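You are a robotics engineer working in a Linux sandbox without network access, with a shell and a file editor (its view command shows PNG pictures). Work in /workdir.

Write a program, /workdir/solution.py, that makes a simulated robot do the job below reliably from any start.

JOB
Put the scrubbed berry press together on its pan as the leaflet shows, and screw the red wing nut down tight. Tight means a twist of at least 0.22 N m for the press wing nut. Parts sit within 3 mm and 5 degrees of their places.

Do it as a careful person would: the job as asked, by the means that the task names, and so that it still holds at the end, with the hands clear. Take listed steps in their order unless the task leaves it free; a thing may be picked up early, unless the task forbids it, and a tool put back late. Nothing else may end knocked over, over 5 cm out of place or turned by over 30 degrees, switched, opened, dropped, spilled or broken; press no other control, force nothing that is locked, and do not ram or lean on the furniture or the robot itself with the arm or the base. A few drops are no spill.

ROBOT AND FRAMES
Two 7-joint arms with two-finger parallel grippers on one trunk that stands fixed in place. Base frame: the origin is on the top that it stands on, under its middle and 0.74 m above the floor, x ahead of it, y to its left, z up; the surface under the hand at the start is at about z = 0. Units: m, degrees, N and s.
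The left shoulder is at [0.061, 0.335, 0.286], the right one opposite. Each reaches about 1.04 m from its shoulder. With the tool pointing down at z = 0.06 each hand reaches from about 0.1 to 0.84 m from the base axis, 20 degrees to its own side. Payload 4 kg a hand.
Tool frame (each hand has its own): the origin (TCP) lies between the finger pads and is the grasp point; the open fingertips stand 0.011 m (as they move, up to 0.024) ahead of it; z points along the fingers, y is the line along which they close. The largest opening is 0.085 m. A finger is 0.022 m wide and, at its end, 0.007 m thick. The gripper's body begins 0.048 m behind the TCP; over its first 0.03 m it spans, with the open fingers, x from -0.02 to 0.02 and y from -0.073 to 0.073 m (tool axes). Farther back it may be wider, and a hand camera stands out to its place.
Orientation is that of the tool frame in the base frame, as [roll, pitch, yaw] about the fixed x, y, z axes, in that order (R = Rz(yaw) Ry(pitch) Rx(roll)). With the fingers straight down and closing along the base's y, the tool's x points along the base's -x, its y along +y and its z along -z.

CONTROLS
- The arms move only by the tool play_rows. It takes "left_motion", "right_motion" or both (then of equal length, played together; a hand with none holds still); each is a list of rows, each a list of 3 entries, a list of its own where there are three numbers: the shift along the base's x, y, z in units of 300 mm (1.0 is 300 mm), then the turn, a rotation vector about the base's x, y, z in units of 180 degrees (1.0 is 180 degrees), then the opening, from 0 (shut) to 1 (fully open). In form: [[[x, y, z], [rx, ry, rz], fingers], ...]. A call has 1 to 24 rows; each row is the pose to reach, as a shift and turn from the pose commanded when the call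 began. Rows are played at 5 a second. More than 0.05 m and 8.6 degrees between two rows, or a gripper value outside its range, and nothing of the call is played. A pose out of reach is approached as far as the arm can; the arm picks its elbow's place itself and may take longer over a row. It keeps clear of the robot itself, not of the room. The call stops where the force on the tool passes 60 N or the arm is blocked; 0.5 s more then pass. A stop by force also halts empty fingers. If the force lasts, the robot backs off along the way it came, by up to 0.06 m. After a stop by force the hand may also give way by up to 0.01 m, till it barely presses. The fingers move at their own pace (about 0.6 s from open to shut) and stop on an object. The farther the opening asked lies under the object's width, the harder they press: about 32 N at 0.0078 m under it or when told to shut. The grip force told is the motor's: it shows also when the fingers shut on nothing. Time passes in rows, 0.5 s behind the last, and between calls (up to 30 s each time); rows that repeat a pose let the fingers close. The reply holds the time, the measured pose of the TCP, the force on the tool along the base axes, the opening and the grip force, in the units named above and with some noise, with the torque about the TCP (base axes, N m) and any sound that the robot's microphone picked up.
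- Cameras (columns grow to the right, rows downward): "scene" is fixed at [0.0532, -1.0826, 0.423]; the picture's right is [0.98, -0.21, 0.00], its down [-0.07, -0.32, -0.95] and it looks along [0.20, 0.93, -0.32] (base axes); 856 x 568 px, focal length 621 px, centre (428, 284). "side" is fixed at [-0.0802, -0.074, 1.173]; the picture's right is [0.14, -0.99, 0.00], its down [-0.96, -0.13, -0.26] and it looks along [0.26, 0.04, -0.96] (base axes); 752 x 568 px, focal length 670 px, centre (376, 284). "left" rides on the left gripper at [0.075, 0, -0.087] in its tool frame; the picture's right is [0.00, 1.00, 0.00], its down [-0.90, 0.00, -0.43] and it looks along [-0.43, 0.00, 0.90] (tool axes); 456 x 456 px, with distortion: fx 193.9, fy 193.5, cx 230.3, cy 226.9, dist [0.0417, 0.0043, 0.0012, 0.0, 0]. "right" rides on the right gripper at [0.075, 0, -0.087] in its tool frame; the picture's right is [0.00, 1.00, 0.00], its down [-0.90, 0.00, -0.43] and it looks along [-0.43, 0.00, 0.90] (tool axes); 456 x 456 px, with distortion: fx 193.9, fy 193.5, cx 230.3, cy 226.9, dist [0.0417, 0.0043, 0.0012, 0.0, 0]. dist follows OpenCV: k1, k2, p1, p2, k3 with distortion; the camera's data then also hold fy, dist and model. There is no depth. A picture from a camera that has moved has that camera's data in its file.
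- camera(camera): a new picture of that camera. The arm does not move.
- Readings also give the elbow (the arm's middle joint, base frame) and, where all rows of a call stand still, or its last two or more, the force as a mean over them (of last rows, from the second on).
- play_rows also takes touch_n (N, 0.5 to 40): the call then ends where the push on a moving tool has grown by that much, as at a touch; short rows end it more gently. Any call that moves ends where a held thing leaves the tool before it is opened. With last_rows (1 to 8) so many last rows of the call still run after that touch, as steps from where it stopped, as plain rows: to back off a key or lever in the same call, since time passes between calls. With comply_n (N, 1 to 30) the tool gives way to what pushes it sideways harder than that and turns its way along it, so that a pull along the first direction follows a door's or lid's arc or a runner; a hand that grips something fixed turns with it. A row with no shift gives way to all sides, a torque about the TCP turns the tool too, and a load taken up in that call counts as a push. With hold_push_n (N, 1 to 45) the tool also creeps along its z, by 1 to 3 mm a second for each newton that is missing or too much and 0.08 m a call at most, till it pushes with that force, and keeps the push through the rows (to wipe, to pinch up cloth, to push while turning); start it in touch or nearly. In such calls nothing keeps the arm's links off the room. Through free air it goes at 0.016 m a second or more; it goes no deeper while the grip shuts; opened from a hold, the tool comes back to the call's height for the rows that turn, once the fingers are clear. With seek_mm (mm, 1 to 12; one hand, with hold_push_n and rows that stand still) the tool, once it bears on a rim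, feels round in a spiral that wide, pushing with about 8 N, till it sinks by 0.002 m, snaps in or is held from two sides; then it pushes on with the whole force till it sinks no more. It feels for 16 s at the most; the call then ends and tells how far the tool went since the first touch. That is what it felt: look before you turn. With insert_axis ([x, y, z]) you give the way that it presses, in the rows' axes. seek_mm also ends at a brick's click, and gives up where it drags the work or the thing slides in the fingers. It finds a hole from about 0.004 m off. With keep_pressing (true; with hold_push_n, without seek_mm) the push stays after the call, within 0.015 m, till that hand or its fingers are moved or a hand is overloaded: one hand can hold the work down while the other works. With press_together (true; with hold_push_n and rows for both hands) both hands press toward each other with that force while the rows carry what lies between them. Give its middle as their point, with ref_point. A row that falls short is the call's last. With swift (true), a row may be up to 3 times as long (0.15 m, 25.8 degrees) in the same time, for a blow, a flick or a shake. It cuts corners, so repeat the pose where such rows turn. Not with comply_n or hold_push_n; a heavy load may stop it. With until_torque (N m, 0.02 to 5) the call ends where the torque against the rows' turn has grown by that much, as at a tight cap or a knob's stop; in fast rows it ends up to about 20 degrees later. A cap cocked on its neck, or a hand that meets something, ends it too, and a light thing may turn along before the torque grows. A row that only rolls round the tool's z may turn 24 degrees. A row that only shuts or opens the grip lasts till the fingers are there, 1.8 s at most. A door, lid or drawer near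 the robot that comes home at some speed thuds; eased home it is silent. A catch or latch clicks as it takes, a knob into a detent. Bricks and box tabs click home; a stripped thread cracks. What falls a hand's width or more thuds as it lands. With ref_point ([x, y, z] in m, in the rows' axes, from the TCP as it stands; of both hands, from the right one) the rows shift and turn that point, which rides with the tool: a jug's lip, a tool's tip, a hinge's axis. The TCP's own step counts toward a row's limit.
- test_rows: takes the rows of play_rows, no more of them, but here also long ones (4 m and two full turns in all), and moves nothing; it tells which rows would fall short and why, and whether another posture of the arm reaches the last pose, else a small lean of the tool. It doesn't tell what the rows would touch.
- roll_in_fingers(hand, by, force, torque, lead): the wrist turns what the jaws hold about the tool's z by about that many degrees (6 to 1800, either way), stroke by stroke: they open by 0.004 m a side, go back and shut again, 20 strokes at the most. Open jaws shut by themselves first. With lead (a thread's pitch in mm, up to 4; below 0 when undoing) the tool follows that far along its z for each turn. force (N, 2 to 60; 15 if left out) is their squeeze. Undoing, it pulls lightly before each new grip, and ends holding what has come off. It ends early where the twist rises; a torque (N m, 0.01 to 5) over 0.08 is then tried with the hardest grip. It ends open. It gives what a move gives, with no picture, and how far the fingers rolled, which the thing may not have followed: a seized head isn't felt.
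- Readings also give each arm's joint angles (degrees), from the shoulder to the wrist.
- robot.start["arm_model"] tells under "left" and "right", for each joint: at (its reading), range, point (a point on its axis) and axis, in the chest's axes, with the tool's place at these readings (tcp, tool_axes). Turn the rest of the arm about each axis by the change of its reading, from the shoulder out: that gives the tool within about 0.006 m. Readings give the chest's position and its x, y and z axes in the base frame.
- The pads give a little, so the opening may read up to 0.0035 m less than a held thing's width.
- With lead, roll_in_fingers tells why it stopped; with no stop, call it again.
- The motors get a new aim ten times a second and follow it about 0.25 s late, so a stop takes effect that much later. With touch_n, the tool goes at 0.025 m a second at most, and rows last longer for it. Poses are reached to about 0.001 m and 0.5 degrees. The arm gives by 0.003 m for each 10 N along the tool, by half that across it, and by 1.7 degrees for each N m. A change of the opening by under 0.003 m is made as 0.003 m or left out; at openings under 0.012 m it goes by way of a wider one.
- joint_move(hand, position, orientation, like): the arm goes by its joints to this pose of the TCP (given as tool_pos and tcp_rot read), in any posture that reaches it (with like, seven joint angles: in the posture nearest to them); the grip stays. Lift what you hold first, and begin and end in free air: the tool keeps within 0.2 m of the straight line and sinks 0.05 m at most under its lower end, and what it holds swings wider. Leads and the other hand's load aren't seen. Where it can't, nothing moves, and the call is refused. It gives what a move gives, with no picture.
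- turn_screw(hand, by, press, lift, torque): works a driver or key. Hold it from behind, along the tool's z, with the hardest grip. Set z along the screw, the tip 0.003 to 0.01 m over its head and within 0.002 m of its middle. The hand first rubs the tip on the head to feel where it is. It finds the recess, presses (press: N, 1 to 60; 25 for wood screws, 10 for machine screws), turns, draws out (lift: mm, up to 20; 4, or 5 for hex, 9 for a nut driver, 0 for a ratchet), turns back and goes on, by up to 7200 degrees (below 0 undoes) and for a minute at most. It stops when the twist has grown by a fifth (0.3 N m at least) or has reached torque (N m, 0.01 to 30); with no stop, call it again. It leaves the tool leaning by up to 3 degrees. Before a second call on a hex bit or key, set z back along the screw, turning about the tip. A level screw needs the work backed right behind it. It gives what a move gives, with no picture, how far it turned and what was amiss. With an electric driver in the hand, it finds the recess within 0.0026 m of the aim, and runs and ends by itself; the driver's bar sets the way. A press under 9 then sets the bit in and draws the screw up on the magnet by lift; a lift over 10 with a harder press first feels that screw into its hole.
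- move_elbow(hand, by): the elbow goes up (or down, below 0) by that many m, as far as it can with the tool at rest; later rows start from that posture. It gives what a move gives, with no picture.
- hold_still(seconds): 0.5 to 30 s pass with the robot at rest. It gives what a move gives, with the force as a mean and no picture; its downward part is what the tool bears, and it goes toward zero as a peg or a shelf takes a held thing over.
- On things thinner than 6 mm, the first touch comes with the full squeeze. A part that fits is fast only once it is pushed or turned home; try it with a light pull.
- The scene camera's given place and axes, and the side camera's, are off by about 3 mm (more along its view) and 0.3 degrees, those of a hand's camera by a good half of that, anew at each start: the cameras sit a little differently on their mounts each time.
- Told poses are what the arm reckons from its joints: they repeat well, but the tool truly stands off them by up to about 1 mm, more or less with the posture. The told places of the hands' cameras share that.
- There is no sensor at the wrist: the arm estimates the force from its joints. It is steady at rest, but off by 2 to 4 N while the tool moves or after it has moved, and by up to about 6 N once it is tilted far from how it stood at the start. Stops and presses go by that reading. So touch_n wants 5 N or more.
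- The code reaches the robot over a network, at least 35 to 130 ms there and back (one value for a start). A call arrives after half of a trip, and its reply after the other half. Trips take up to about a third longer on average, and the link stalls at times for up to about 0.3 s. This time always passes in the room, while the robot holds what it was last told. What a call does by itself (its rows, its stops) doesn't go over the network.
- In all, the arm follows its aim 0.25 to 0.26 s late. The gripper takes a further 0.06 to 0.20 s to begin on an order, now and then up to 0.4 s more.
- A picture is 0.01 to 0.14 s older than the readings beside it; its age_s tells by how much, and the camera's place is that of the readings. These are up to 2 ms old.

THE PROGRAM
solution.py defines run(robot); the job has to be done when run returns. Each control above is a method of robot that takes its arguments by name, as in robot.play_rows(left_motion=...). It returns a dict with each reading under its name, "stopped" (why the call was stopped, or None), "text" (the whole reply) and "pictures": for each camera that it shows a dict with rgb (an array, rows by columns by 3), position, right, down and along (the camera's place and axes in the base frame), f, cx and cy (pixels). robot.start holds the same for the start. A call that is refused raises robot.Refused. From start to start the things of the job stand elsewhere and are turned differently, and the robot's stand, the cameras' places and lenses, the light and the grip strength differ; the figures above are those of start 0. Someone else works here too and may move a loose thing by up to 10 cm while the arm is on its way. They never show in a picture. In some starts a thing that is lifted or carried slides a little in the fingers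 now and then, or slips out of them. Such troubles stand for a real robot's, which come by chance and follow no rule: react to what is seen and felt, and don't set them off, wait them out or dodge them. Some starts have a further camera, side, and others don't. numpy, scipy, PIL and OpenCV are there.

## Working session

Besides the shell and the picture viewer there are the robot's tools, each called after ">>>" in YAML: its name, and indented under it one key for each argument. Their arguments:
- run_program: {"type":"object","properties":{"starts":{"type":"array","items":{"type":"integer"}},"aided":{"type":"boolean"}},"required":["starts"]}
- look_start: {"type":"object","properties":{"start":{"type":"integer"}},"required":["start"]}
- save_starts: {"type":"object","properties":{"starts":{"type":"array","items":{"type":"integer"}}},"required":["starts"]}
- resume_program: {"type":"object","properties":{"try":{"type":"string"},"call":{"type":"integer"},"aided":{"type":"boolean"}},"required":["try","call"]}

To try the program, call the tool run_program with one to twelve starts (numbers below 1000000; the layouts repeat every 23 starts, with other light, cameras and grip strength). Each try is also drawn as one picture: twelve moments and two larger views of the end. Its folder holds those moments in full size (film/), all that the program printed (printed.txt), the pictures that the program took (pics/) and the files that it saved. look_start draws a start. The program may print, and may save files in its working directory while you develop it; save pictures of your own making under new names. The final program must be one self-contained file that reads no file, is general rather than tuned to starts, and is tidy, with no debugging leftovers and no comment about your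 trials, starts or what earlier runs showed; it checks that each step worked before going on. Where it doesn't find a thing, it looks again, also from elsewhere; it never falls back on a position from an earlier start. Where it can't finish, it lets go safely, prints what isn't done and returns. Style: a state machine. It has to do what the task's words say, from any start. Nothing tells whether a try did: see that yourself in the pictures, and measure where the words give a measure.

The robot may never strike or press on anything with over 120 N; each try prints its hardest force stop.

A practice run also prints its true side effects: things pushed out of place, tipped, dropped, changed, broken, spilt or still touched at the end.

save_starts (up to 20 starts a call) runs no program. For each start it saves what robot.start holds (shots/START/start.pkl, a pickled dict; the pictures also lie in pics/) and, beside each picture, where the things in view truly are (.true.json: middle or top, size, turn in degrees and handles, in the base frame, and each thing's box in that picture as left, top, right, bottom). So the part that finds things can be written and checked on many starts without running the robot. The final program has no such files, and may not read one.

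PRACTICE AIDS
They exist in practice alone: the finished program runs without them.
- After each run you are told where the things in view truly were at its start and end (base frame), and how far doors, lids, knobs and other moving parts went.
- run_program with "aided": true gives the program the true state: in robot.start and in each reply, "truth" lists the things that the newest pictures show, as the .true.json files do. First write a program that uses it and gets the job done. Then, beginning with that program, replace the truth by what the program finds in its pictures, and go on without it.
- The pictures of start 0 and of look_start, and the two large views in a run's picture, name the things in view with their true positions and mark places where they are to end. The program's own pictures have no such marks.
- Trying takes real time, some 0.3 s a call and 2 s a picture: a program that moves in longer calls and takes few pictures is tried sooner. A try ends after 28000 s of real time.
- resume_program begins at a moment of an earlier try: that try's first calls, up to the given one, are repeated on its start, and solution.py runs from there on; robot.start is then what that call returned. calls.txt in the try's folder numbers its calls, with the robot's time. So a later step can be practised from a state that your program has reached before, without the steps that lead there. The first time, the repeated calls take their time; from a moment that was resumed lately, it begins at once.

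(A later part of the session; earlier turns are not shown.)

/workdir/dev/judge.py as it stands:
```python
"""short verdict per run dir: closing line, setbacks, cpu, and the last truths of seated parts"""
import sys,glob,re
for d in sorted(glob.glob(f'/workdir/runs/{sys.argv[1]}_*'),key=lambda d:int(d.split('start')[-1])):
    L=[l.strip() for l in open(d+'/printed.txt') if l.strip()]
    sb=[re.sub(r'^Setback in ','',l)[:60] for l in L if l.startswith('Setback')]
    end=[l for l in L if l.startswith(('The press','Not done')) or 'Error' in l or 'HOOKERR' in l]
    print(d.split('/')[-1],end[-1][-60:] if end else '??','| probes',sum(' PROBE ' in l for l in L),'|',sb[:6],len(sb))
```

View /workdir/dev/end_038_hand.png

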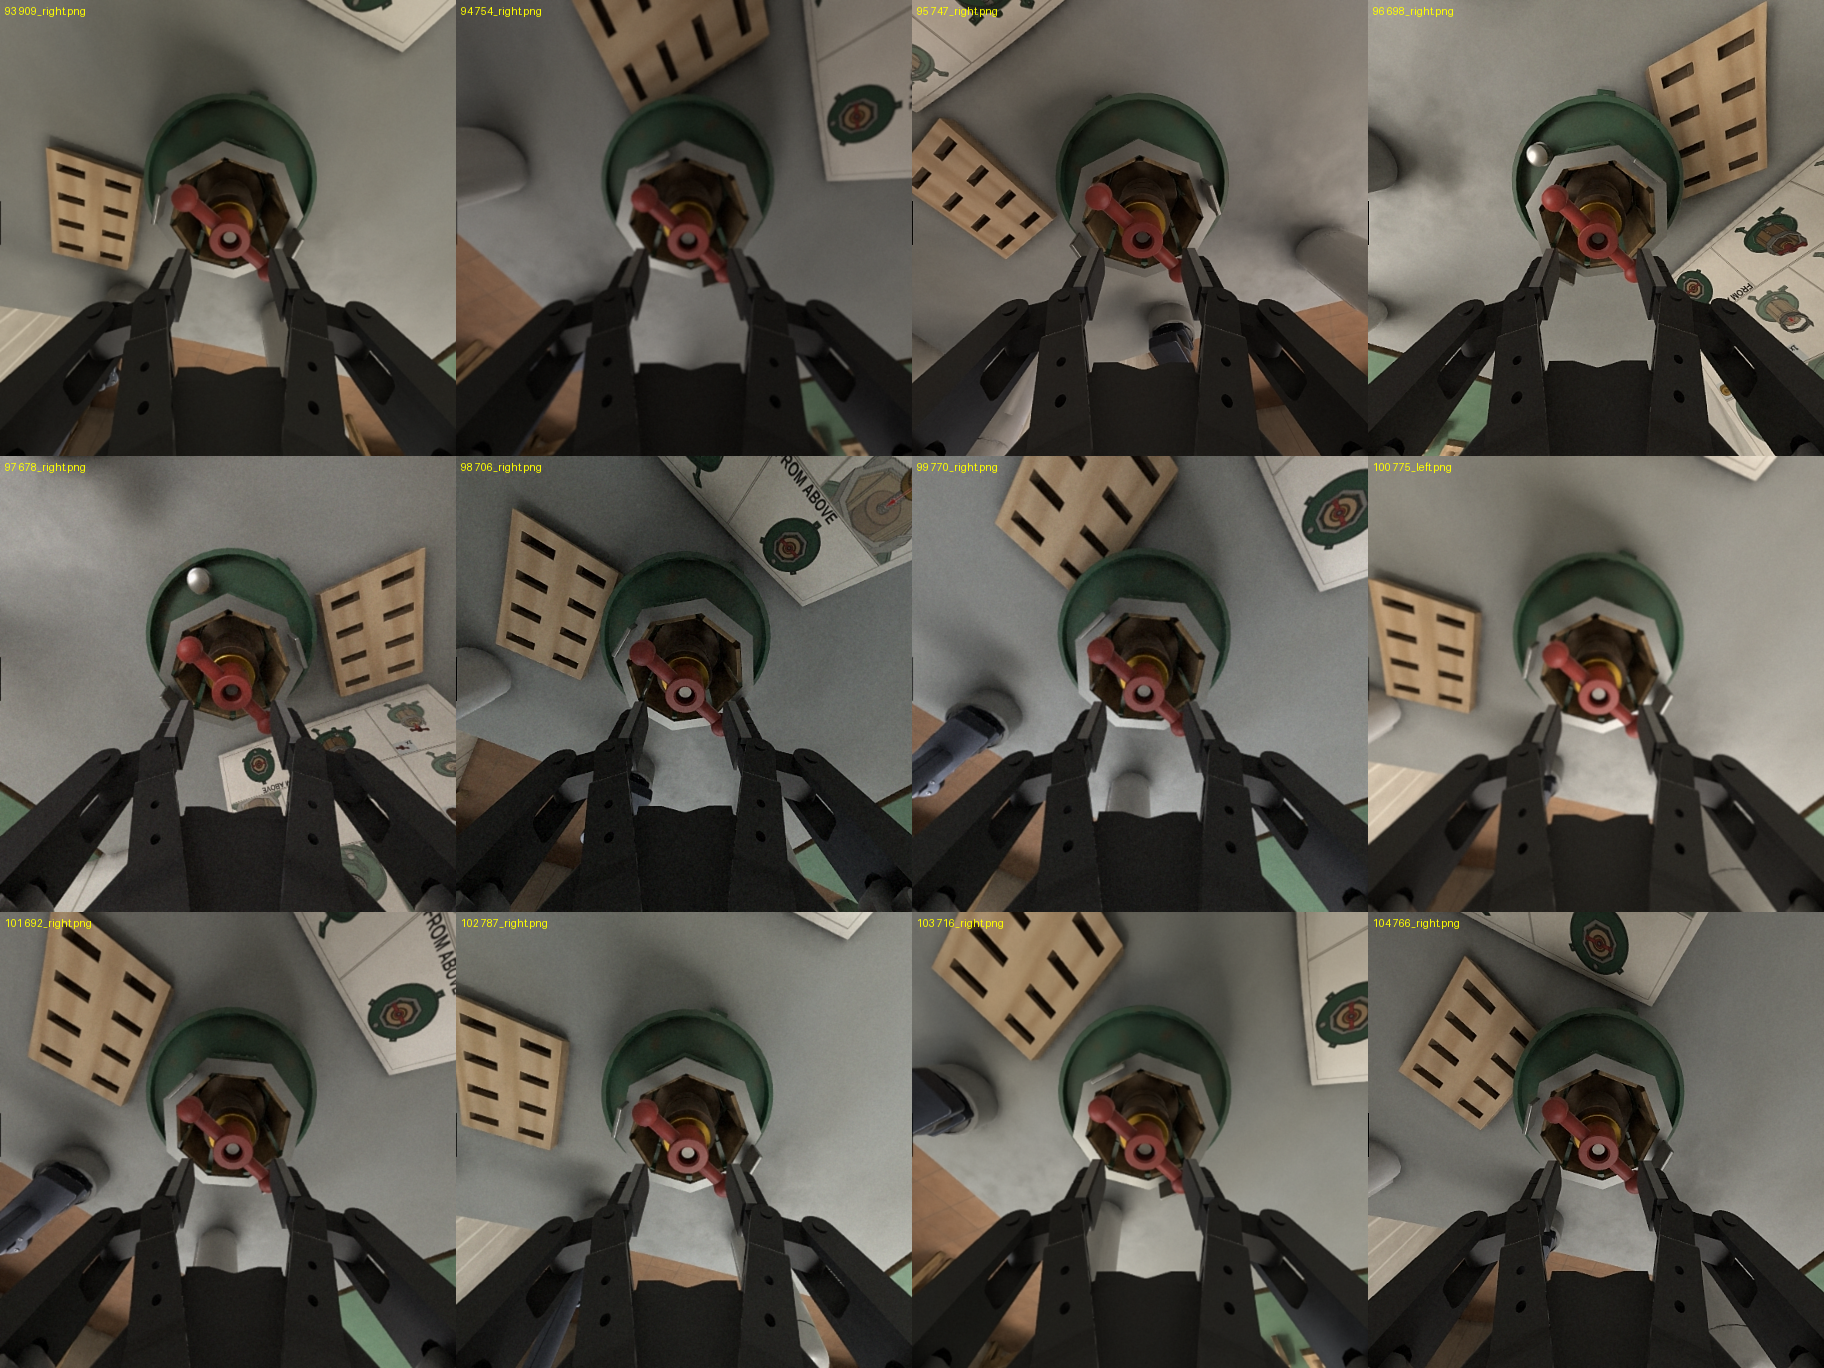

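>>> run_program:
  starts: [105,106,107,108,109,110,111,112,113,114,115]
  aided: false

```text
start 105: the program ran to its end; ended at 1330 s after 689 calls; force stops 0; side effects: none; picture: runs/039_start105/film.png
truly, at the start (base frame, m): outlet strainer middle [0.306, -0.182, 0.018], turned 107.0 degrees; drain plate middle [0.112, -0.042, 0.01], turned 174.0 degrees; wooden press plate middle [0.45, -0.373, 0.015], turned 157.0 degrees; spacer block middle [0.444, -0.016, 0.011], turned -30.0 degrees; spacer block middle [0.365, -0.251, 0.011], turned 69.0 degrees; spacer block middle [0.535, -0.183, 0.011], turned -177.0 degrees; thrust collar middle [0.459, -0.172, 0.005], turned -4.0 degrees; oak stave middle [0.222, 0.337, 0.054], turned -99.0 degrees; oak stave middle [0.267, 0.33, 0.054], turned -99.0 degrees; oak stave middle [0.312, 0.322, 0.054], turned -99.0 degrees; oak stave middle [0.358, 0.315, 0.054], turned -99.0 degrees; oak stave middle [0.211, 0.272, 0.054], turned -99.0 degrees; oak stave middle [0.257, 0.265, 0.054], turned -99.0 degrees; oak stave middle [0.302, 0.257, 0.054], turned -99.0 degrees; oak stave middle [0.347, 0.25, 0.054], turned -99.0 degrees; basket hoop middle [0.254, 0.488, 0.022], turned -21.0 degrees
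truly, at the end (base frame, m): outlet strainer middle [0.224, 0.075, 0.061], turned -78.0 degrees; drain plate middle [0.314, 0.075, 0.065], turned 143.0 degrees; wooden press plate middle [0.315, 0.075, 0.074], turned -143.0 degrees; spacer block middle [0.315, 0.075, 0.122], turned 0.0 degrees; spacer block middle [0.315, 0.075, 0.1], turned 85.0 degrees; spacer block middle [0.316, 0.075, 0.144], turned -178.0 degrees; thrust collar middle [0.314, 0.075, 0.16], turned 90.0 degrees; oak stave middle [0.276, 0.114, 0.103], turned -135.0 degrees; oak stave middle [0.315, 0.131, 0.103], turned 180.0 degrees; oak stave middle [0.371, 0.075, 0.103], turned -90.0 degrees; oak stave middle [0.355, 0.115, 0.103], turned -45.0 degrees; oak stave middle [0.259, 0.074, 0.103], turned -90.0 degrees; oak stave middle [0.275, 0.035, 0.103], turned -45.0 degrees; oak stave middle [0.315, 0.019, 0.103], turned 180.0 degrees; oak stave middle [0.355, 0.035, 0.103], turned -135.0 degrees; basket hoop middle [0.314, 0.075, 0.155], turned -90.0 degrees
Setback in grasp: stopped in row 5 (right hand): the held thing left the tool; the commanded pose is now the measured one
Setback in grasp: stopped in row 7 (right hand): the held thing left the tool; the commanded pose is now the measured one
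Setback in check: the stave is not seen in its place
The press is put together. Its wing nut is down and took 0.62 N m.

start 106: the program ran to its end; ended at 1706 s after 882 calls; force stops 0; side effects: none; picture: runs/039_start106/film.png
truly, at the start (base frame, m): outlet strainer middle [0.395, -0.216, 0.018], turned 74.0 degrees; drain plate middle [0.188, -0.225, 0.01], turned 135.0 degrees; wooden press plate middle [0.27, -0.452, 0.015], turned 104.0 degrees; spacer block middle [0.414, -0.289, 0.011], turned 3.0 degrees; spacer block middle [0.572, -0.279, 0.011], turned 18.0 degrees; spacer block middle [0.124, -0.078, 0.011], turned -95.0 degrees; thrust collar middle [0.374, -0.478, 0.005], turned 164.0 degrees; oak stave middle [0.106, 0.237, 0.054], turned -88.0 degrees; oak stave middle [0.152, 0.239, 0.054], turned -88.0 degrees; oak stave middle [0.198, 0.241, 0.054], turned -88.0 degrees; oak stave middle [0.244, 0.243, 0.054], turned -88.0 degrees; oak stave middle [0.109, 0.171, 0.054], turned -88.0 degrees; oak stave middle [0.155, 0.173, 0.054], turned -88.0 degrees; oak stave middle [0.201, 0.175, 0.054], turned -88.0 degrees; oak stave middle [0.247, 0.177, 0.054], turned -88.0 degrees; basket hoop middle [0.388, 0.412, 0.022], turned -146.0 degrees
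truly, at the end (base frame, m): outlet strainer middle [0.174, -0.025, 0.061], turned -31.0 degrees; drain plate middle [0.264, -0.025, 0.065], turned 115.0 degrees; wooden press plate middle [0.265, -0.025, 0.074], turned 165.0 degrees; spacer block middle [0.264, -0.025, 0.1], turned 46.0 degrees; spacer block middle [0.265, -0.025, 0.122], turned 78.0 degrees; spacer block middle [0.264, -0.026, 0.144], turned -65.0 degrees; thrust collar middle [0.265, -0.025, 0.16], turned 104.0 degrees; oak stave middle [0.226, 0.015, 0.103], turned -135.0 degrees; oak stave middle [0.265, 0.031, 0.103], turned 0.0 degrees; oak stave middle [0.321, -0.025, 0.103], turned -90.0 degrees; oak stave middle [0.305, 0.014, 0.103], turned -45.0 degrees; oak stave middle [0.305, -0.064, 0.103], turned 45.0 degrees; oak stave middle [0.265, -0.081, 0.103], turned -180.0 degrees; oak stave middle [0.225, -0.065, 0.103], turned -45.0 degrees; oak stave middle [0.209, -0.025, 0.103], turned -90.0 degrees; basket hoop middle [0.266, -0.025, 0.155], turned 90.0 degrees
Setback in grasp: stopped in row 5 (right hand): the held thing left the tool; the commanded pose is now the measured one
Setback in carry: stopped (right hand): the held thing left the tool; the commanded pose is now the measured one
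Setback in grasp: stopped in row 4 (right hand): the held thing left the tool; the commanded pose is now the measured one
The press is put together. Its wing nut is down and took 1.04 N m.

start 107: the program ran to its end; ended at 1334 s after 684 calls; force stops 0; side effects: none; picture: runs/039_start107/film.png
truly, at the start (base frame, m): outlet strainer middle [0.172, 0.132, 0.018], turned 106.0 degrees; drain plate middle [0.15, -0.033, 0.01], turned 68.0 degrees; wooden press plate middle [0.195, -0.405, 0.015], turned 110.0 degrees; spacer block middle [0.146, -0.216, 0.011], turned -114.0 degrees; spacer block middle [0.369, -0.501, 0.011], turned -122.0 degrees; spacer block middle [0.468, -0.287, 0.011], turned 143.0 degrees; thrust collar middle [0.363, -0.23, 0.005], turned -7.0 degrees; oak stave middle [0.248, 0.247, 0.054], turned -91.0 degrees; oak stave middle [0.294, 0.246, 0.054], turned -91.0 degrees; oak stave middle [0.34, 0.245, 0.054], turned -91.0 degrees; oak stave middle [0.386, 0.243, 0.054], turned -91.0 degrees; oak stave middle [0.246, 0.181, 0.054], turned -91.0 degrees; oak stave middle [0.292, 0.18, 0.054], turned -91.0 degrees; oak stave middle [0.338, 0.179, 0.054], turned -91.0 degrees; oak stave middle [0.384, 0.177, 0.054], turned -91.0 degrees; basket hoop middle [0.266, 0.441, 0.022], turned 92.0 degrees
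truly, at the end (base frame, m): outlet strainer middle [0.225, -0.025, 0.061], turned -58.0 degrees; drain plate middle [0.314, -0.025, 0.065], turned 7.0 degrees; wooden press plate middle [0.315, -0.025, 0.074], turned 137.0 degrees; spacer block middle [0.314, -0.025, 0.144], turned -174.0 degrees; spacer block middle [0.315, -0.025, 0.1], turned -166.0 degrees; thrust collar middle [0.315, -0.025, 0.16], turned 38.0 degrees; oak stave middle [0.371, -0.025, 0.103], turned -90.0 degrees; oak stave middle [0.276, 0.014, 0.103], turned -135.0 degrees; oak stave middle [0.355, 0.014, 0.103], turned -45.0 degrees; oak stave middle [0.315, 0.031, 0.103], turned 0.0 degrees; oak stave middle [0.259, -0.025, 0.103], turned -90.0 degrees; oak stave middle [0.275, -0.065, 0.103], turned -45.0 degrees; oak stave middle [0.315, -0.081, 0.103], turned -180.0 degrees; oak stave middle [0.355, -0.064, 0.103], turned -135.0 degrees; basket hoop middle [0.316, -0.026, 0.155], turned -90.0 degrees; press wing nut middle [0.315, -0.025, 0.181], turned 4.0 degrees
The press is put together. Its wing nut is down and took 1.05 N m.

start 108: the program ran to its end; ended at 1295 s after 665 calls; force stops 0; side effects: none; picture: runs/039_start108/film.png
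truly, at the start (base frame, m): outlet strainer middle [0.199, -0.389, 0.018], turned -59.0 degrees; drain plate middle [0.29, -0.287, 0.01], turned -130.0 degrees; wooden press plate middle [0.323, -0.484, 0.015], turned -106.0 degrees; spacer block middle [0.167, -0.035, 0.011], turned 117.0 degrees; spacer block middle [0.494, -0.276, 0.011], turned 50.0 degrees; spacer block middle [0.113, -0.124, 0.011], turned 123.0 degrees; thrust collar middle [0.459, -0.188, 0.005], turned -48.0 degrees; oak stave middle [0.184, 0.231, 0.054], turned -90.0 degrees; oak stave middle [0.23, 0.231, 0.054], turned -90.0 degrees; oak stave middle [0.276, 0.231, 0.054], turned -90.0 degrees; oak stave middle [0.322, 0.231, 0.054], turned -90.0 degrees; oak stave middle [0.183, 0.165, 0.054], turned -90.0 degrees; oak stave middle [0.229, 0.165, 0.054], turned -90.0 degrees; oak stave middle [0.275, 0.165, 0.054], turned -90.0 degrees; oak stave middle [0.321, 0.165, 0.054], turned -90.0 degrees; basket hoop middle [0.251, 0.387, 0.022], turned -177.0 degrees
truly, at the end (base frame, m): outlet strainer middle [0.225, -0.026, 0.061], turned 61.0 degrees; drain plate middle [0.315, -0.025, 0.065], turned -147.0 degrees; wooden press plate middle [0.315, -0.025, 0.074], turned 175.0 degrees; spacer block middle [0.315, -0.025, 0.144], turned 178.0 degrees; spacer block middle [0.315, -0.026, 0.122], turned 5.0 degrees; spacer block middle [0.314, -0.026, 0.1], turned 167.0 degrees; thrust collar middle [0.315, -0.024, 0.16], turned -32.0 degrees; oak stave middle [0.276, 0.015, 0.103], turned -135.0 degrees; oak stave middle [0.354, 0.015, 0.103], turned -45.0 degrees; oak stave middle [0.315, 0.031, 0.103], turned 180.0 degrees; oak stave middle [0.315, -0.081, 0.103], turned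 180.0 degrees; oak stave middle [0.371, -0.025, 0.103], turned -90.0 degrees; oak stave middle [0.355, -0.065, 0.103], turned 45.0 degrees; oak stave middle [0.275, -0.064, 0.103], turned 134.0 degrees; oak stave middle [0.259, -0.025, 0.103], turned -90.0 degrees; basket hoop middle [0.316, -0.025, 0.155], turned -90.0 degrees
The press is put together. Its wing nut is down and took 1.23 N m.

start 109: the program ran to its end; ended at 1339 s after 701 calls; force stops 0; side effects: none; picture: runs/039_start109/film.png
truly, at the start (base frame, m): outlet strainer middle [0.144, 0.12, 0.018], turned 149.0 degrees; drain plate middle [0.127, -0.001, 0.01], turned 16.0 degrees; wooden press plate middle [0.136, -0.209, 0.015], turned 61.0 degrees; spacer block middle [0.277, -0.006, 0.011], turned -7.0 degrees; spacer block middle [0.419, -0.002, 0.011], turned -92.0 degrees; spacer block middle [0.281, -0.112, 0.011], turned 170.0 degrees; thrust collar middle [0.398, -0.181, 0.005], turned -76.0 degrees; oak stave middle [0.298, 0.409, 0.054], turned -82.0 degrees; oak stave middle [0.344, 0.415, 0.054], turned -82.0 degrees; oak stave middle [0.389, 0.422, 0.054], turned -82.0 degrees; oak stave middle [0.435, 0.428, 0.054], turned -82.0 degrees; oak stave middle [0.307, 0.344, 0.054], turned -82.0 degrees; oak stave middle [0.353, 0.35, 0.054], turned -82.0 degrees; oak stave middle [0.398, 0.356, 0.054], turned -82.0 degrees; oak stave middle [0.444, 0.362, 0.054], turned -82.0 degrees; basket hoop middle [0.327, 0.584, 0.022], turned -179.0 degrees
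truly, at the end (base frame, m): outlet strainer middle [0.225, 0.176, 0.061], turned -16.0 degrees; drain plate middle [0.315, 0.175, 0.065], turned -10.0 degrees; wooden press plate middle [0.315, 0.175, 0.074], turned 1.0 degrees; spacer block middle [0.315, 0.175, 0.122], turned -8.0 degrees; spacer block middle [0.315, 0.175, 0.1], turned -92.0 degrees; spacer block middle [0.315, 0.175, 0.144], turned 140.0 degrees; thrust collar middle [0.315, 0.174, 0.16], turned -121.0 degrees; oak stave middle [0.275, 0.214, 0.103], turned -135.0 degrees; oak stave middle [0.315, 0.231, 0.103], turned 180.0 degrees; oak stave middle [0.355, 0.214, 0.103], turned 135.0 degrees; oak stave middle [0.315, 0.119, 0.103], turned 180.0 degrees; oak stave middle [0.259, 0.175, 0.103], turned -90.0 degrees; oak stave middle [0.276, 0.135, 0.103], turned -45.0 degrees; oak stave middle [0.371, 0.175, 0.103], turned -90.0 degrees; oak stave middle [0.355, 0.135, 0.103], turned -135.0 degrees; basket hoop middle [0.316, 0.175, 0.155], turned 90.0 degrees
The press is put together. Its wing nut is down and took 0.65 N m.

start 110: the program ran to its end; ended at 1414 s after 761 calls; force stops 0; side effects: none; picture: runs/039_start110/film.png
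truly, at the start (base frame, m): outlet strainer middle [0.315, -0.276, 0.018], turned 106.0 degrees; drain plate middle [0.125, 0.042, 0.01], turned -4.0 degrees; wooden press plate middle [0.409, -0.441, 0.015], turned 78.0 degrees; spacer block middle [0.386, -0.213, 0.011], turned 56.0 degrees; spacer block middle [0.22, -0.216, 0.011], turned -31.0 degrees; spacer block middle [0.54, -0.314, 0.011], turned 43.0 degrees; thrust collar middle [0.516, -0.432, 0.005], turned -20.0 degrees; oak stave middle [0.286, 0.24, 0.054], turned -89.0 degrees; oak stave middle [0.332, 0.241, 0.054], turned -89.0 degrees; oak stave middle [0.378, 0.242, 0.054], turned -89.0 degrees; oak stave middle [0.424, 0.243, 0.054], turned -89.0 degrees; oak stave middle [0.288, 0.174, 0.054], turned -89.0 degrees; oak stave middle [0.334, 0.175, 0.054], turned -89.0 degrees; oak stave middle [0.38, 0.176, 0.054], turned -89.0 degrees; oak stave middle [0.426, 0.177, 0.054], turned -89.0 degrees; basket hoop middle [0.474, 0.396, 0.022], turned -30.0 degrees
truly, at the end (base frame, m): outlet strainer middle [0.225, -0.025, 0.061], turned -58.0 degrees; drain plate middle [0.314, -0.025, 0.065], turned -18.0 degrees; wooden press plate middle [0.315, -0.025, 0.074], turned 153.0 degrees; spacer block middle [0.315, -0.025, 0.122], turned 86.0 degrees; spacer block middle [0.314, -0.026, 0.144], turned -61.0 degrees; spacer block middle [0.314, -0.025, 0.1], turned 103.0 degrees; thrust collar middle [0.314, -0.025, 0.16], turned 72.0 degrees; oak stave middle [0.371, -0.025, 0.103], turned -90.0 degrees; oak stave middle [0.275, 0.015, 0.103], turned -135.0 degrees; oak stave middle [0.315, 0.031, 0.103], turned 0.0 degrees; oak stave middle [0.355, 0.014, 0.103], turned -45.0 degrees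; oak stave middle [0.259, -0.025, 0.103], turned -90.0 degrees; oak stave middle [0.275, -0.065, 0.103], turned -45.0 degrees; oak stave middle [0.315, -0.081, 0.103], turned -180.0 degrees; oak stave middle [0.355, -0.065, 0.103], turned 45.0 degrees; basket hoop middle [0.315, -0.025, 0.155], turned -90.0 degrees
Setback in approach: the hoop is not where it was
The press is put together. Its wing nut is down and took 1.15 N m.

start 111: the program ran to its end; ended at 1525 s after 819 calls; force stops 0; side effects: none; picture: runs/039_start111/film.png
truly, at the start (base frame, m): outlet strainer middle [0.198, 0.075, 0.018], turned -39.0 degrees; drain plate middle [0.089, -0.121, 0.01], turned 27.0 degrees; wooden press plate middle [0.227, -0.278, 0.015], turned -161.0 degrees; spacer block middle [0.626, -0.143, 0.011], turned 163.0 degrees; spacer block middle [0.493, 0.006, 0.011], turned 169.0 degrees; spacer block middle [0.128, 0.168, 0.011], turned 176.0 degrees; thrust collar middle [0.41, -0.187, 0.005], turned -94.0 degrees; oak stave middle [0.189, 0.444, 0.054], turned -91.0 degrees; oak stave middle [0.235, 0.443, 0.054], turned -91.0 degrees; oak stave middle [0.281, 0.442, 0.054], turned -91.0 degrees; oak stave middle [0.327, 0.441, 0.054], turned -91.0 degrees; oak stave middle [0.188, 0.378, 0.054], turned -91.0 degrees; oak stave middle [0.234, 0.377, 0.054], turned -91.0 degrees; oak stave middle [0.28, 0.376, 0.054], turned -91.0 degrees; oak stave middle [0.326, 0.375, 0.054], turned -91.0 degrees; basket hoop middle [0.274, 0.598, 0.022], turned -79.0 degrees
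truly, at the end (base frame, m): outlet strainer middle [0.224, 0.175, 0.061], turned 110.0 degrees; drain plate middle [0.315, 0.176, 0.065], turned -47.0 degrees; wooden press plate middle [0.314, 0.175, 0.074], turned -176.0 degrees; spacer block middle [0.315, 0.175, 0.122], turned -152.0 degrees; spacer block middle [0.314, 0.176, 0.1], turned -162.0 degrees; spacer block middle [0.315, 0.175, 0.144], turned 161.0 degrees; thrust collar middle [0.315, 0.175, 0.16], turned 176.0 degrees; oak stave middle [0.315, 0.23, 0.103], turned 180.0 degrees; oak stave middle [0.355, 0.214, 0.103], turned 135.0 degrees; oak stave middle [0.371, 0.174, 0.103], turned 90.0 degrees; oak stave middle [0.355, 0.136, 0.103], turned -135.0 degrees; oak stave middle [0.276, 0.214, 0.103], turned -135.0 degrees; oak stave middle [0.259, 0.175, 0.103], turned -90.0 degrees; oak stave middle [0.275, 0.135, 0.103], turned -45.0 degrees; oak stave middle [0.315, 0.119, 0.103], turned 0.0 degrees; basket hoop middle [0.315, 0.174, 0.155], turned 90.0 degrees
Setback in check: the stave is not seen in its place
The press is put together. Its wing nut is down and took 0.53 N m.

start 112: the program ran to its end; ended at 1549 s after 784 calls; force stops 0; side effects: none; picture: runs/039_start112/film.png
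truly, at the start (base frame, m): outlet strainer middle [0.256, -0.198, 0.018], turned 45.0 degrees; drain plate middle [0.149, -0.038, 0.01], turned -16.0 degrees; wooden press plate middle [0.162, -0.182, 0.015], turned -162.0 degrees; spacer block middle [0.28, -0.032, 0.011], turned 119.0 degrees; spacer block middle [0.427, -0.004, 0.011], turned 65.0 degrees; spacer block middle [0.387, -0.215, 0.011], turned 126.0 degrees; thrust collar middle [0.53, -0.123, 0.005], turned 131.0 degrees; oak stave middle [0.272, 0.402, 0.054], turned -94.0 degrees; oak stave middle [0.317, 0.399, 0.054], turned -94.0 degrees; oak stave middle [0.363, 0.396, 0.054], turned -94.0 degrees; oak stave middle [0.409, 0.392, 0.054], turned -94.0 degrees; oak stave middle [0.267, 0.336, 0.054], turned -94.0 degrees; oak stave middle [0.313, 0.333, 0.054], turned -94.0 degrees; oak stave middle [0.359, 0.33, 0.054], turned -94.0 degrees; oak stave middle [0.405, 0.327, 0.054], turned -94.0 degrees; basket hoop middle [0.418, 0.62, 0.022], turned -35.0 degrees
truly, at the end (base frame, m): outlet strainer middle [0.225, 0.176, 0.061], turned -144.0 degrees; drain plate middle [0.315, 0.176, 0.065], turned -61.0 degrees; wooden press plate middle [0.315, 0.175, 0.074], turned 153.0 degrees; spacer block middle [0.315, 0.176, 0.122], turned 104.0 degrees; spacer block middle [0.315, 0.176, 0.1], turned 65.0 degrees; spacer block middle [0.314, 0.176, 0.144], turned 141.0 degrees; thrust collar middle [0.314, 0.175, 0.16], turned 176.0 degrees; oak stave middle [0.276, 0.215, 0.103], turned -135.0 degrees; oak stave middle [0.316, 0.231, 0.103], turned 180.0 degrees; oak stave middle [0.355, 0.214, 0.103], turned 135.0 degrees; oak stave middle [0.371, 0.175, 0.103], turned -90.0 degrees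; oak stave middle [0.259, 0.175, 0.103], turned -90.0 degrees; oak stave middle [0.315, 0.119, 0.103], turned 180.0 degrees; oak stave middle [0.275, 0.135, 0.103], turned -45.0 degrees; oak stave middle [0.354, 0.135, 0.103], turned -135.0 degrees; basket hoop middle [0.316, 0.175, 0.155], turned -90.0 degrees
Setback in approach: the strainer is not where it was
The press is put together. Its wing nut is down and took 1.12 N m.

start 113: the program ran to its end; ended at 1659 s after 815 calls; force stops 0; side effects: none; picture: runs/039_start113/film.png
truly, at the start (base frame, m): outlet strainer middle [0.107, 0.034, 0.018], turned 107.0 degrees; drain plate middle [0.357, -0.386, 0.01], turned 130.0 degrees; wooden press plate middle [0.163, -0.216, 0.015], turned -157.0 degrees; spacer block middle [0.206, -0.418, 0.011], turned -140.0 degrees; spacer block middle [0.605, -0.365, 0.011], turned -148.0 degrees; spacer block middle [0.152, -0.081, 0.011], turned 28.0 degrees; thrust collar middle [0.356, -0.21, 0.005], turned 109.0 degrees; oak stave middle [0.282, 0.314, 0.054], turned -86.0 degrees; oak stave middle [0.328, 0.318, 0.054], turned -86.0 degrees; oak stave middle [0.374, 0.321, 0.054], turned -86.0 degrees; oak stave middle [0.42, 0.325, 0.054], turned -86.0 degrees; oak stave middle [0.287, 0.248, 0.054], turned -86.0 degrees; oak stave middle [0.333, 0.252, 0.054], turned -86.0 degrees; oak stave middle [0.379, 0.255, 0.054], turned -86.0 degrees; oak stave middle [0.425, 0.259, 0.054], turned -86.0 degrees; basket hoop middle [0.425, 0.46, 0.022], turned -161.0 degrees
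truly, at the end (base frame, m): outlet strainer middle [0.225, 0.026, 0.061], turned -73.0 degrees; drain plate middle [0.315, 0.025, 0.065], turned -172.0 degrees; wooden press plate middle [0.316, 0.024, 0.074], turned 141.0 degrees; spacer block middle [0.315, 0.025, 0.122], turned 31.0 degrees; spacer block middle [0.314, 0.025, 0.1], turned -149.0 degrees; spacer block middle [0.315, 0.024, 0.144], turned -47.0 degrees; thrust collar middle [0.315, 0.024, 0.16], turned 132.0 degrees; oak stave middle [0.275, -0.015, 0.103], turned -45.0 degrees; oak stave middle [0.275, 0.064, 0.103], turned -135.0 degrees; oak stave middle [0.355, 0.064, 0.103], turned 135.0 degrees; oak stave middle [0.371, 0.025, 0.103], turned -90.0 degrees; oak stave middle [0.259, 0.025, 0.103], turned -90.0 degrees; oak stave middle [0.315, 0.081, 0.103], turned 0.0 degrees; oak stave middle [0.315, -0.031, 0.103], turned 0.0 degrees; oak stave middle [0.354, -0.015, 0.103], turned -135.0 degrees; basket hoop middle [0.316, 0.025, 0.155], turned 90.0 degrees
Setback in approach: the spacer is not where it was
Setback in grasp: stopped in row 5 (right hand): the held thing left the tool; the commanded pose is now the measured one
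Setback in grasp: stopped in row 5 (left hand): the held thing left the tool; the commanded pose is now the measured one
The press is put together. Its wing nut is down and took 0.89 N m.

start 114: the program ran to its end; ended at 1282 s after 669 calls; force stops 0; side effects: none; picture: runs/039_start114/film.png
truly, at the start (base frame, m): outlet strainer middle [0.456, -0.147, 0.018], turned -159.0 degrees; drain plate middle [0.158, -0.241, 0.01], turned 89.0 degrees; wooden press plate middle [0.176, -0.472, 0.015], turned -118.0 degrees; spacer block middle [0.333, -0.435, 0.011], turned -159.0 degrees; spacer block middle [0.213, -0.339, 0.011], turned -119.0 degrees; spacer block middle [0.386, -0.219, 0.011], turned -174.0 degrees; thrust collar middle [0.339, -0.323, 0.005], turned -115.0 degrees; oak stave middle [0.135, 0.111, 0.054], turned -66.0 degrees; oak stave middle [0.177, 0.129, 0.054], turned -66.0 degrees; oak stave middle [0.219, 0.148, 0.054], turned -66.0 degrees; oak stave middle [0.261, 0.166, 0.054], turned -66.0 degrees; oak stave middle [0.161, 0.05, 0.054], turned -66.0 degrees; oak stave middle [0.203, 0.069, 0.054], turned -66.0 degrees; oak stave middle [0.245, 0.087, 0.054], turned -66.0 degrees; oak stave middle [0.288, 0.105, 0.054], turned -66.0 degrees; basket hoop middle [0.372, 0.341, 0.022], turned -11.0 degrees
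truly, at the end (base frame, m): outlet strainer middle [0.225, -0.075, 0.061], turned 65.0 degrees; drain plate middle [0.316, -0.075, 0.065], turned 59.0 degrees; wooden press plate middle [0.316, -0.074, 0.074], turned -57.0 degrees; spacer block middle [0.316, -0.075, 0.122], turned -100.0 degrees; spacer block middle [0.315, -0.075, 0.144], turned -119.0 degrees; spacer block middle [0.316, -0.075, 0.1], turned -144.0 degrees; thrust collar middle [0.315, -0.075, 0.16], turned -130.0 degrees; oak stave middle [0.371, -0.075, 0.103], turned -90.0 degrees; oak stave middle [0.355, -0.114, 0.103], turned -135.0 degrees; oak stave middle [0.315, -0.019, 0.103], turned 0.0 degrees; oak stave middle [0.275, -0.035, 0.103], turned -135.0 degrees; oak stave middle [0.275, -0.115, 0.103], turned -45.0 degrees; oak stave middle [0.259, -0.075, 0.103], turned -90.0 degrees; oak stave middle [0.314, -0.132, 0.103], turned 180.0 degrees; oak stave middle [0.354, -0.035, 0.103], turned -45.0 degrees; basket hoop middle [0.315, -0.075, 0.155], turned -90.0 degrees
The press is put together. Its wing nut is down and took 0.96 N m.

start 115: the program ran to its end; ended at 1278 s after 692 calls; force stops 0; side effects: none; picture: runs/039_start115/film.png
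truly, at the start (base frame, m): outlet strainer middle [0.116, -0.115, 0.018], turned -11.0 degrees; drain plate middle [0.23, -0.389, 0.01], turned -20.0 degrees; wooden press plate middle [0.192, -0.564, 0.015], turned 39.0 degrees; spacer block middle [0.468, -0.235, 0.011], turned -9.0 degrees; spacer block middle [0.437, -0.318, 0.011], turned -116.0 degrees; spacer block middle [0.349, -0.556, 0.011], turned -2.0 degrees; thrust collar middle [0.143, -0.203, 0.005], turned 23.0 degrees; oak stave middle [0.197, 0.141, 0.054], turned -98.0 degrees; oak stave middle [0.243, 0.135, 0.054], turned -98.0 degrees; oak stave middle [0.288, 0.128, 0.054], turned -98.0 degrees; oak stave middle [0.334, 0.122, 0.054], turned -98.0 degrees; oak stave middle [0.188, 0.076, 0.054], turned -98.0 degrees; oak stave middle [0.234, 0.069, 0.054], turned -98.0 degrees; oak stave middle [0.279, 0.063, 0.054], turned -98.0 degrees; oak stave middle [0.325, 0.057, 0.054], turned -98.0 degrees; basket hoop middle [0.286, 0.307, 0.022], turned -79.0 degrees
truly, at the end (base frame, m): outlet strainer middle [0.225, -0.125, 0.061], turned 169.0 degrees; drain plate middle [0.314, -0.125, 0.065], turned -41.0 degrees; wooden press plate middle [0.315, -0.125, 0.074], turned -7.0 degrees; spacer block middle [0.315, -0.124, 0.122], turned 37.0 degrees; spacer block middle [0.315, -0.124, 0.1], turned -68.0 degrees; spacer block middle [0.315, -0.125, 0.144], turned 59.0 degrees; thrust collar middle [0.316, -0.124, 0.16], turned 52.0 degrees; oak stave middle [0.275, -0.085, 0.103], turned -135.0 degrees; oak stave middle [0.371, -0.125, 0.103], turned -90.0 degrees; oak stave middle [0.316, -0.069, 0.103], turned 180.0 degrees; oak stave middle [0.354, -0.085, 0.103], turned -45.0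 degrees; oak stave middle [0.315, -0.181, 0.103], turned -179.0 degrees; oak stave middle [0.354, -0.165, 0.103], turned -135.0 degrees; oak stave middle [0.275, -0.165, 0.103], turned 135.0 degrees; oak stave middle [0.259, -0.125, 0.103], turned -90.0 degrees; basket hoop middle [0.315, -0.125, 0.155], turned 90.0 degrees
Setback in approach: the spacer is not where it was
The press is put together. Its wing nut is down and took 0.66 N m.
```

```bash
cd /workdir && md5sum solution.py runs/039_start105/solution.py && python3 - <<'E'
from PIL import Image, ImageDraw
import glob,os
W=456
im=Image.new('RGB',(4*W,3*W))
for i,s in enumerate(range(105,116)):
    f=sorted(glob.glob(f'runs/039_start{s}/pics/*.png'))[-1]
    p=Image.open(f).convert('RGB').resize((W,W))
    ImageDraw.Draw(p).text((5,5),f'{s} {os.path.basename(f)}',fill=(255,255,0))
    im.paste(p,((i%4)*W,(i//4)*W))
im.save('dev/end_039_hand.png')
E
python3 dev/judge.py 039 2>&1 | tail -30; ls runs/039_start106/pics | grep png | tr '\n' ' '; echo; ls runs/039_start107/pics | grep png | tr '\n' ' '; echo; grep -v "play_rows\|camera\|joint_move" runs/039_start106/calls.txt | head
```

```text
33495f9961981eaee78401e1a213a7a9  solution.py
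33495f9961981eaee78401e1a213a7a9  runs/039_start105/solution.py
039_start105 ess is put together. Its wing nut is down and took 0.62 N m. | probes 0 | ['grasp: stopped in row 5 (right hand): the held thing left th', 'grasp: stopped in row 7 (right hand): the held thing left th', 'check: the stave is not seen in its place'] 3
039_start106 ess is put together. Its wing nut is down and took 1.04 N m. | probes 0 | ['grasp: stopped in row 5 (right hand): the held thing left th', 'carry: stopped (right hand): the held thing left the tool; t', 'grasp: stopped in row 4 (right hand): the held thing left th'] 3
039_start107 ess is put together. Its wing nut is down and took 1.05 N m. | probes 0 | [] 0
039_start108 ess is put together. Its wing nut is down and took 1.23 N m. | probes 0 | [] 0
039_start109 ess is put together. Its wing nut is down and took 0.65 N m. | probes 0 | [] 0
039_start110 ess is put together. Its wing nut is down and took 1.15 N m. | probes 0 | ['approach: the hoop is not where it was'] 1
039_start111 ess is put together. Its wing nut is down and took 0.53 N m. | probes 0 | ['check: the stave is not seen in its place'] 1
039_start112 ess is put together. Its wing nut is down and took 1.12 N m. | probes 0 | ['approach: the strainer is not where it was'] 1
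039_start113 ess is put together. Its wing nut is down and took 0.89 N m. | probes 0 | ['approach: the spacer is not where it was', 'grasp: stopped in row 5 (right hand): the held thing left th', 'grasp: stopped in row 5 (left hand): the held thing left the'] 3
039_start114 ess is put together. Its wing nut is down and took 0.96 N m. | probes 0 | [] 0
039_start115 ess is put together. Its wing nut is down and took 0.66 N m. | probes 0 | ['approach: the spacer is not where it was'] 1
000_left.png 000_right.png 000_scene.png 000_side.png 005_left.png 008_left.png 011_left.png 014_left.png 016_left.png 018_left.png 021_left.png 023_left.png 030_right.png 032_right.png 035_right.png 038_right.png 040_right.png 043_right.png 045_right.png 048_right.png 053_right.png 056_right.png 058_right.png 068_right.png 071_right.png 083_right.png 089_right.png 091_right.png 094_right.png 101_right.png 105_right.png 115_right.png 123_right.png 136_right.png 142_right.png 144_right.png 146_right.png 154_right.png 159_right.png 169_right.png 175_right.png 177_right.png 179_right.png 187_right.png 191_right.png 201_right.png 205_right.png 208_right.png 210_right.png 216_right.png 218_right.png 227_right.png 235_left.png 237_left.png 239_left.png 245_left.png 250_left.png 260_left.png 265_left.png 267_left.png 269_left.png 276_left.png 278_left.png 289_left.png 293_left.png 295_left.png 298_left.png 304_left.png 308_left.png 319_left.png 323_left.png 325_left.png 327_left.png 334_left.png 338_left.png 348_left.png 353_left.png 355_left.png 357_left.png 363_left.png 367_left.png 377_left.png 384_right.png 386_right.png 388_right.png 395_right.png 399_right.png 409_right.png 413_right.png 415_right.png 418_right.png 425_right.png 427_right.png 429_right.png 431_right.png 436_right.png 438_right.png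 440_right.png 446_right.png 450_right.png 459_right.png 465_right.png 467_right.png 469_right.png 475_right.png 479_right.png 488_right.png 492_right.png 494_right.png 496_right.png 506_right.png 512_left.png 517_right.png 519_right.png 524_right.png 526_right.png 528_right.png 535_right.png 539_right.png 547_right.png 554_right.png 556_right.png 558_right.png 566_right.png 568_right.png 570_right.png 572_right.png 580_left.png 582_left.png 584_left.png 592_left.png 596_left.png 606_left.png 614_right.png 616_right.png 618_right.png 624_right.png 627_right.png 637_right.png 645_left.png 647_left.png 649_left.png 656_left.png 660_left.png 669_left.png 673_left.png 675_left.png 677_left.png 684_left.png 686_left.png 696_left.png 700_left.png 702_left.png 704_left.png 711_left.png 715_left.png 725_left.png 729_left.png 731_left.png 733_left.png 740_left.png 742_left.png 753_left.png 762_left.png 769_left.png 779_left.png 789_left.png 797_left.png 805_left.png 813_left.png 822_left.png 830_left.png 840_left.png 850_left.png 860_left.png 867_left.png 876_left.png 885_left.png 895_left.png 902_left.png 913_left.png 922_left.png 930_left.png 939_left.png 
000_left.png 000_right.png 000_scene.png 000_side.png 007_left.png 009_left.png 012_left.png 015_left.png 017_left.png 020_left.png 022_left.png 024_left.png 031_right.png 033_right.png 036_right.png 038_right.png 041_right.png 045_right.png 047_right.png 050_right.png 057_right.png 059_right.png 061_right.png 071_right.png 073_right.png 082_right.png 087_right.png 089_right.png 091_right.png 100_right.png 104_right.png 114_right.png 119_right.png 121_right.png 123_right.png 131_right.png 135_right.png 146_right.png 151_right.png 154_right.png 156_right.png 164_right.png 168_right.png 178_right.png 183_right.png 185_right.png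 187_right.png 193_right.png 198_right.png 209_right.png 214_right.png 216_right.png 219_right.png 226_right.png 228_right.png 237_right.png 241_right.png 243_right.png 245_right.png 252_right.png 256_right.png 266_right.png 272_right.png 274_right.png 276_right.png 283_right.png 287_right.png 295_right.png 300_right.png 302_right.png 304_right.png 310_right.png 314_right.png 325_right.png 330_right.png 332_right.png 334_right.png 341_right.png 343_right.png 353_right.png 359_right.png 361_right.png 363_right.png 369_right.png 372_right.png 383_right.png 388_right.png 390_right.png 392_right.png 398_right.png 403_right.png 411_right.png 416_right.png 418_right.png 421_right.png 427_right.png 430_right.png 440_right.png 445_right.png 447_right.png 449_right.png 455_right.png 459_right.png 468_right.png 473_right.png 475_right.png 477_right.png 484_right.png 486_right.png 494_right.png 502_left.png 504_left.png 506_left.png 513_left.png 515_left.png 523_left.png 529_left.png 531_left.png 533_left.png 539_left.png 541_left.png 550_left.png 558_right.png 560_right.png 562_right.png 569_right.png 573_right.png 581_right.png 592_right.png 603_right.png 612_right.png 622_right.png 631_right.png 640_right.png 650_right.png 660_right.png 670_right.png 680_right.png 687_right.png 698_right.png 707_right.png 717_right.png 725_right.png 734_right.png 
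```

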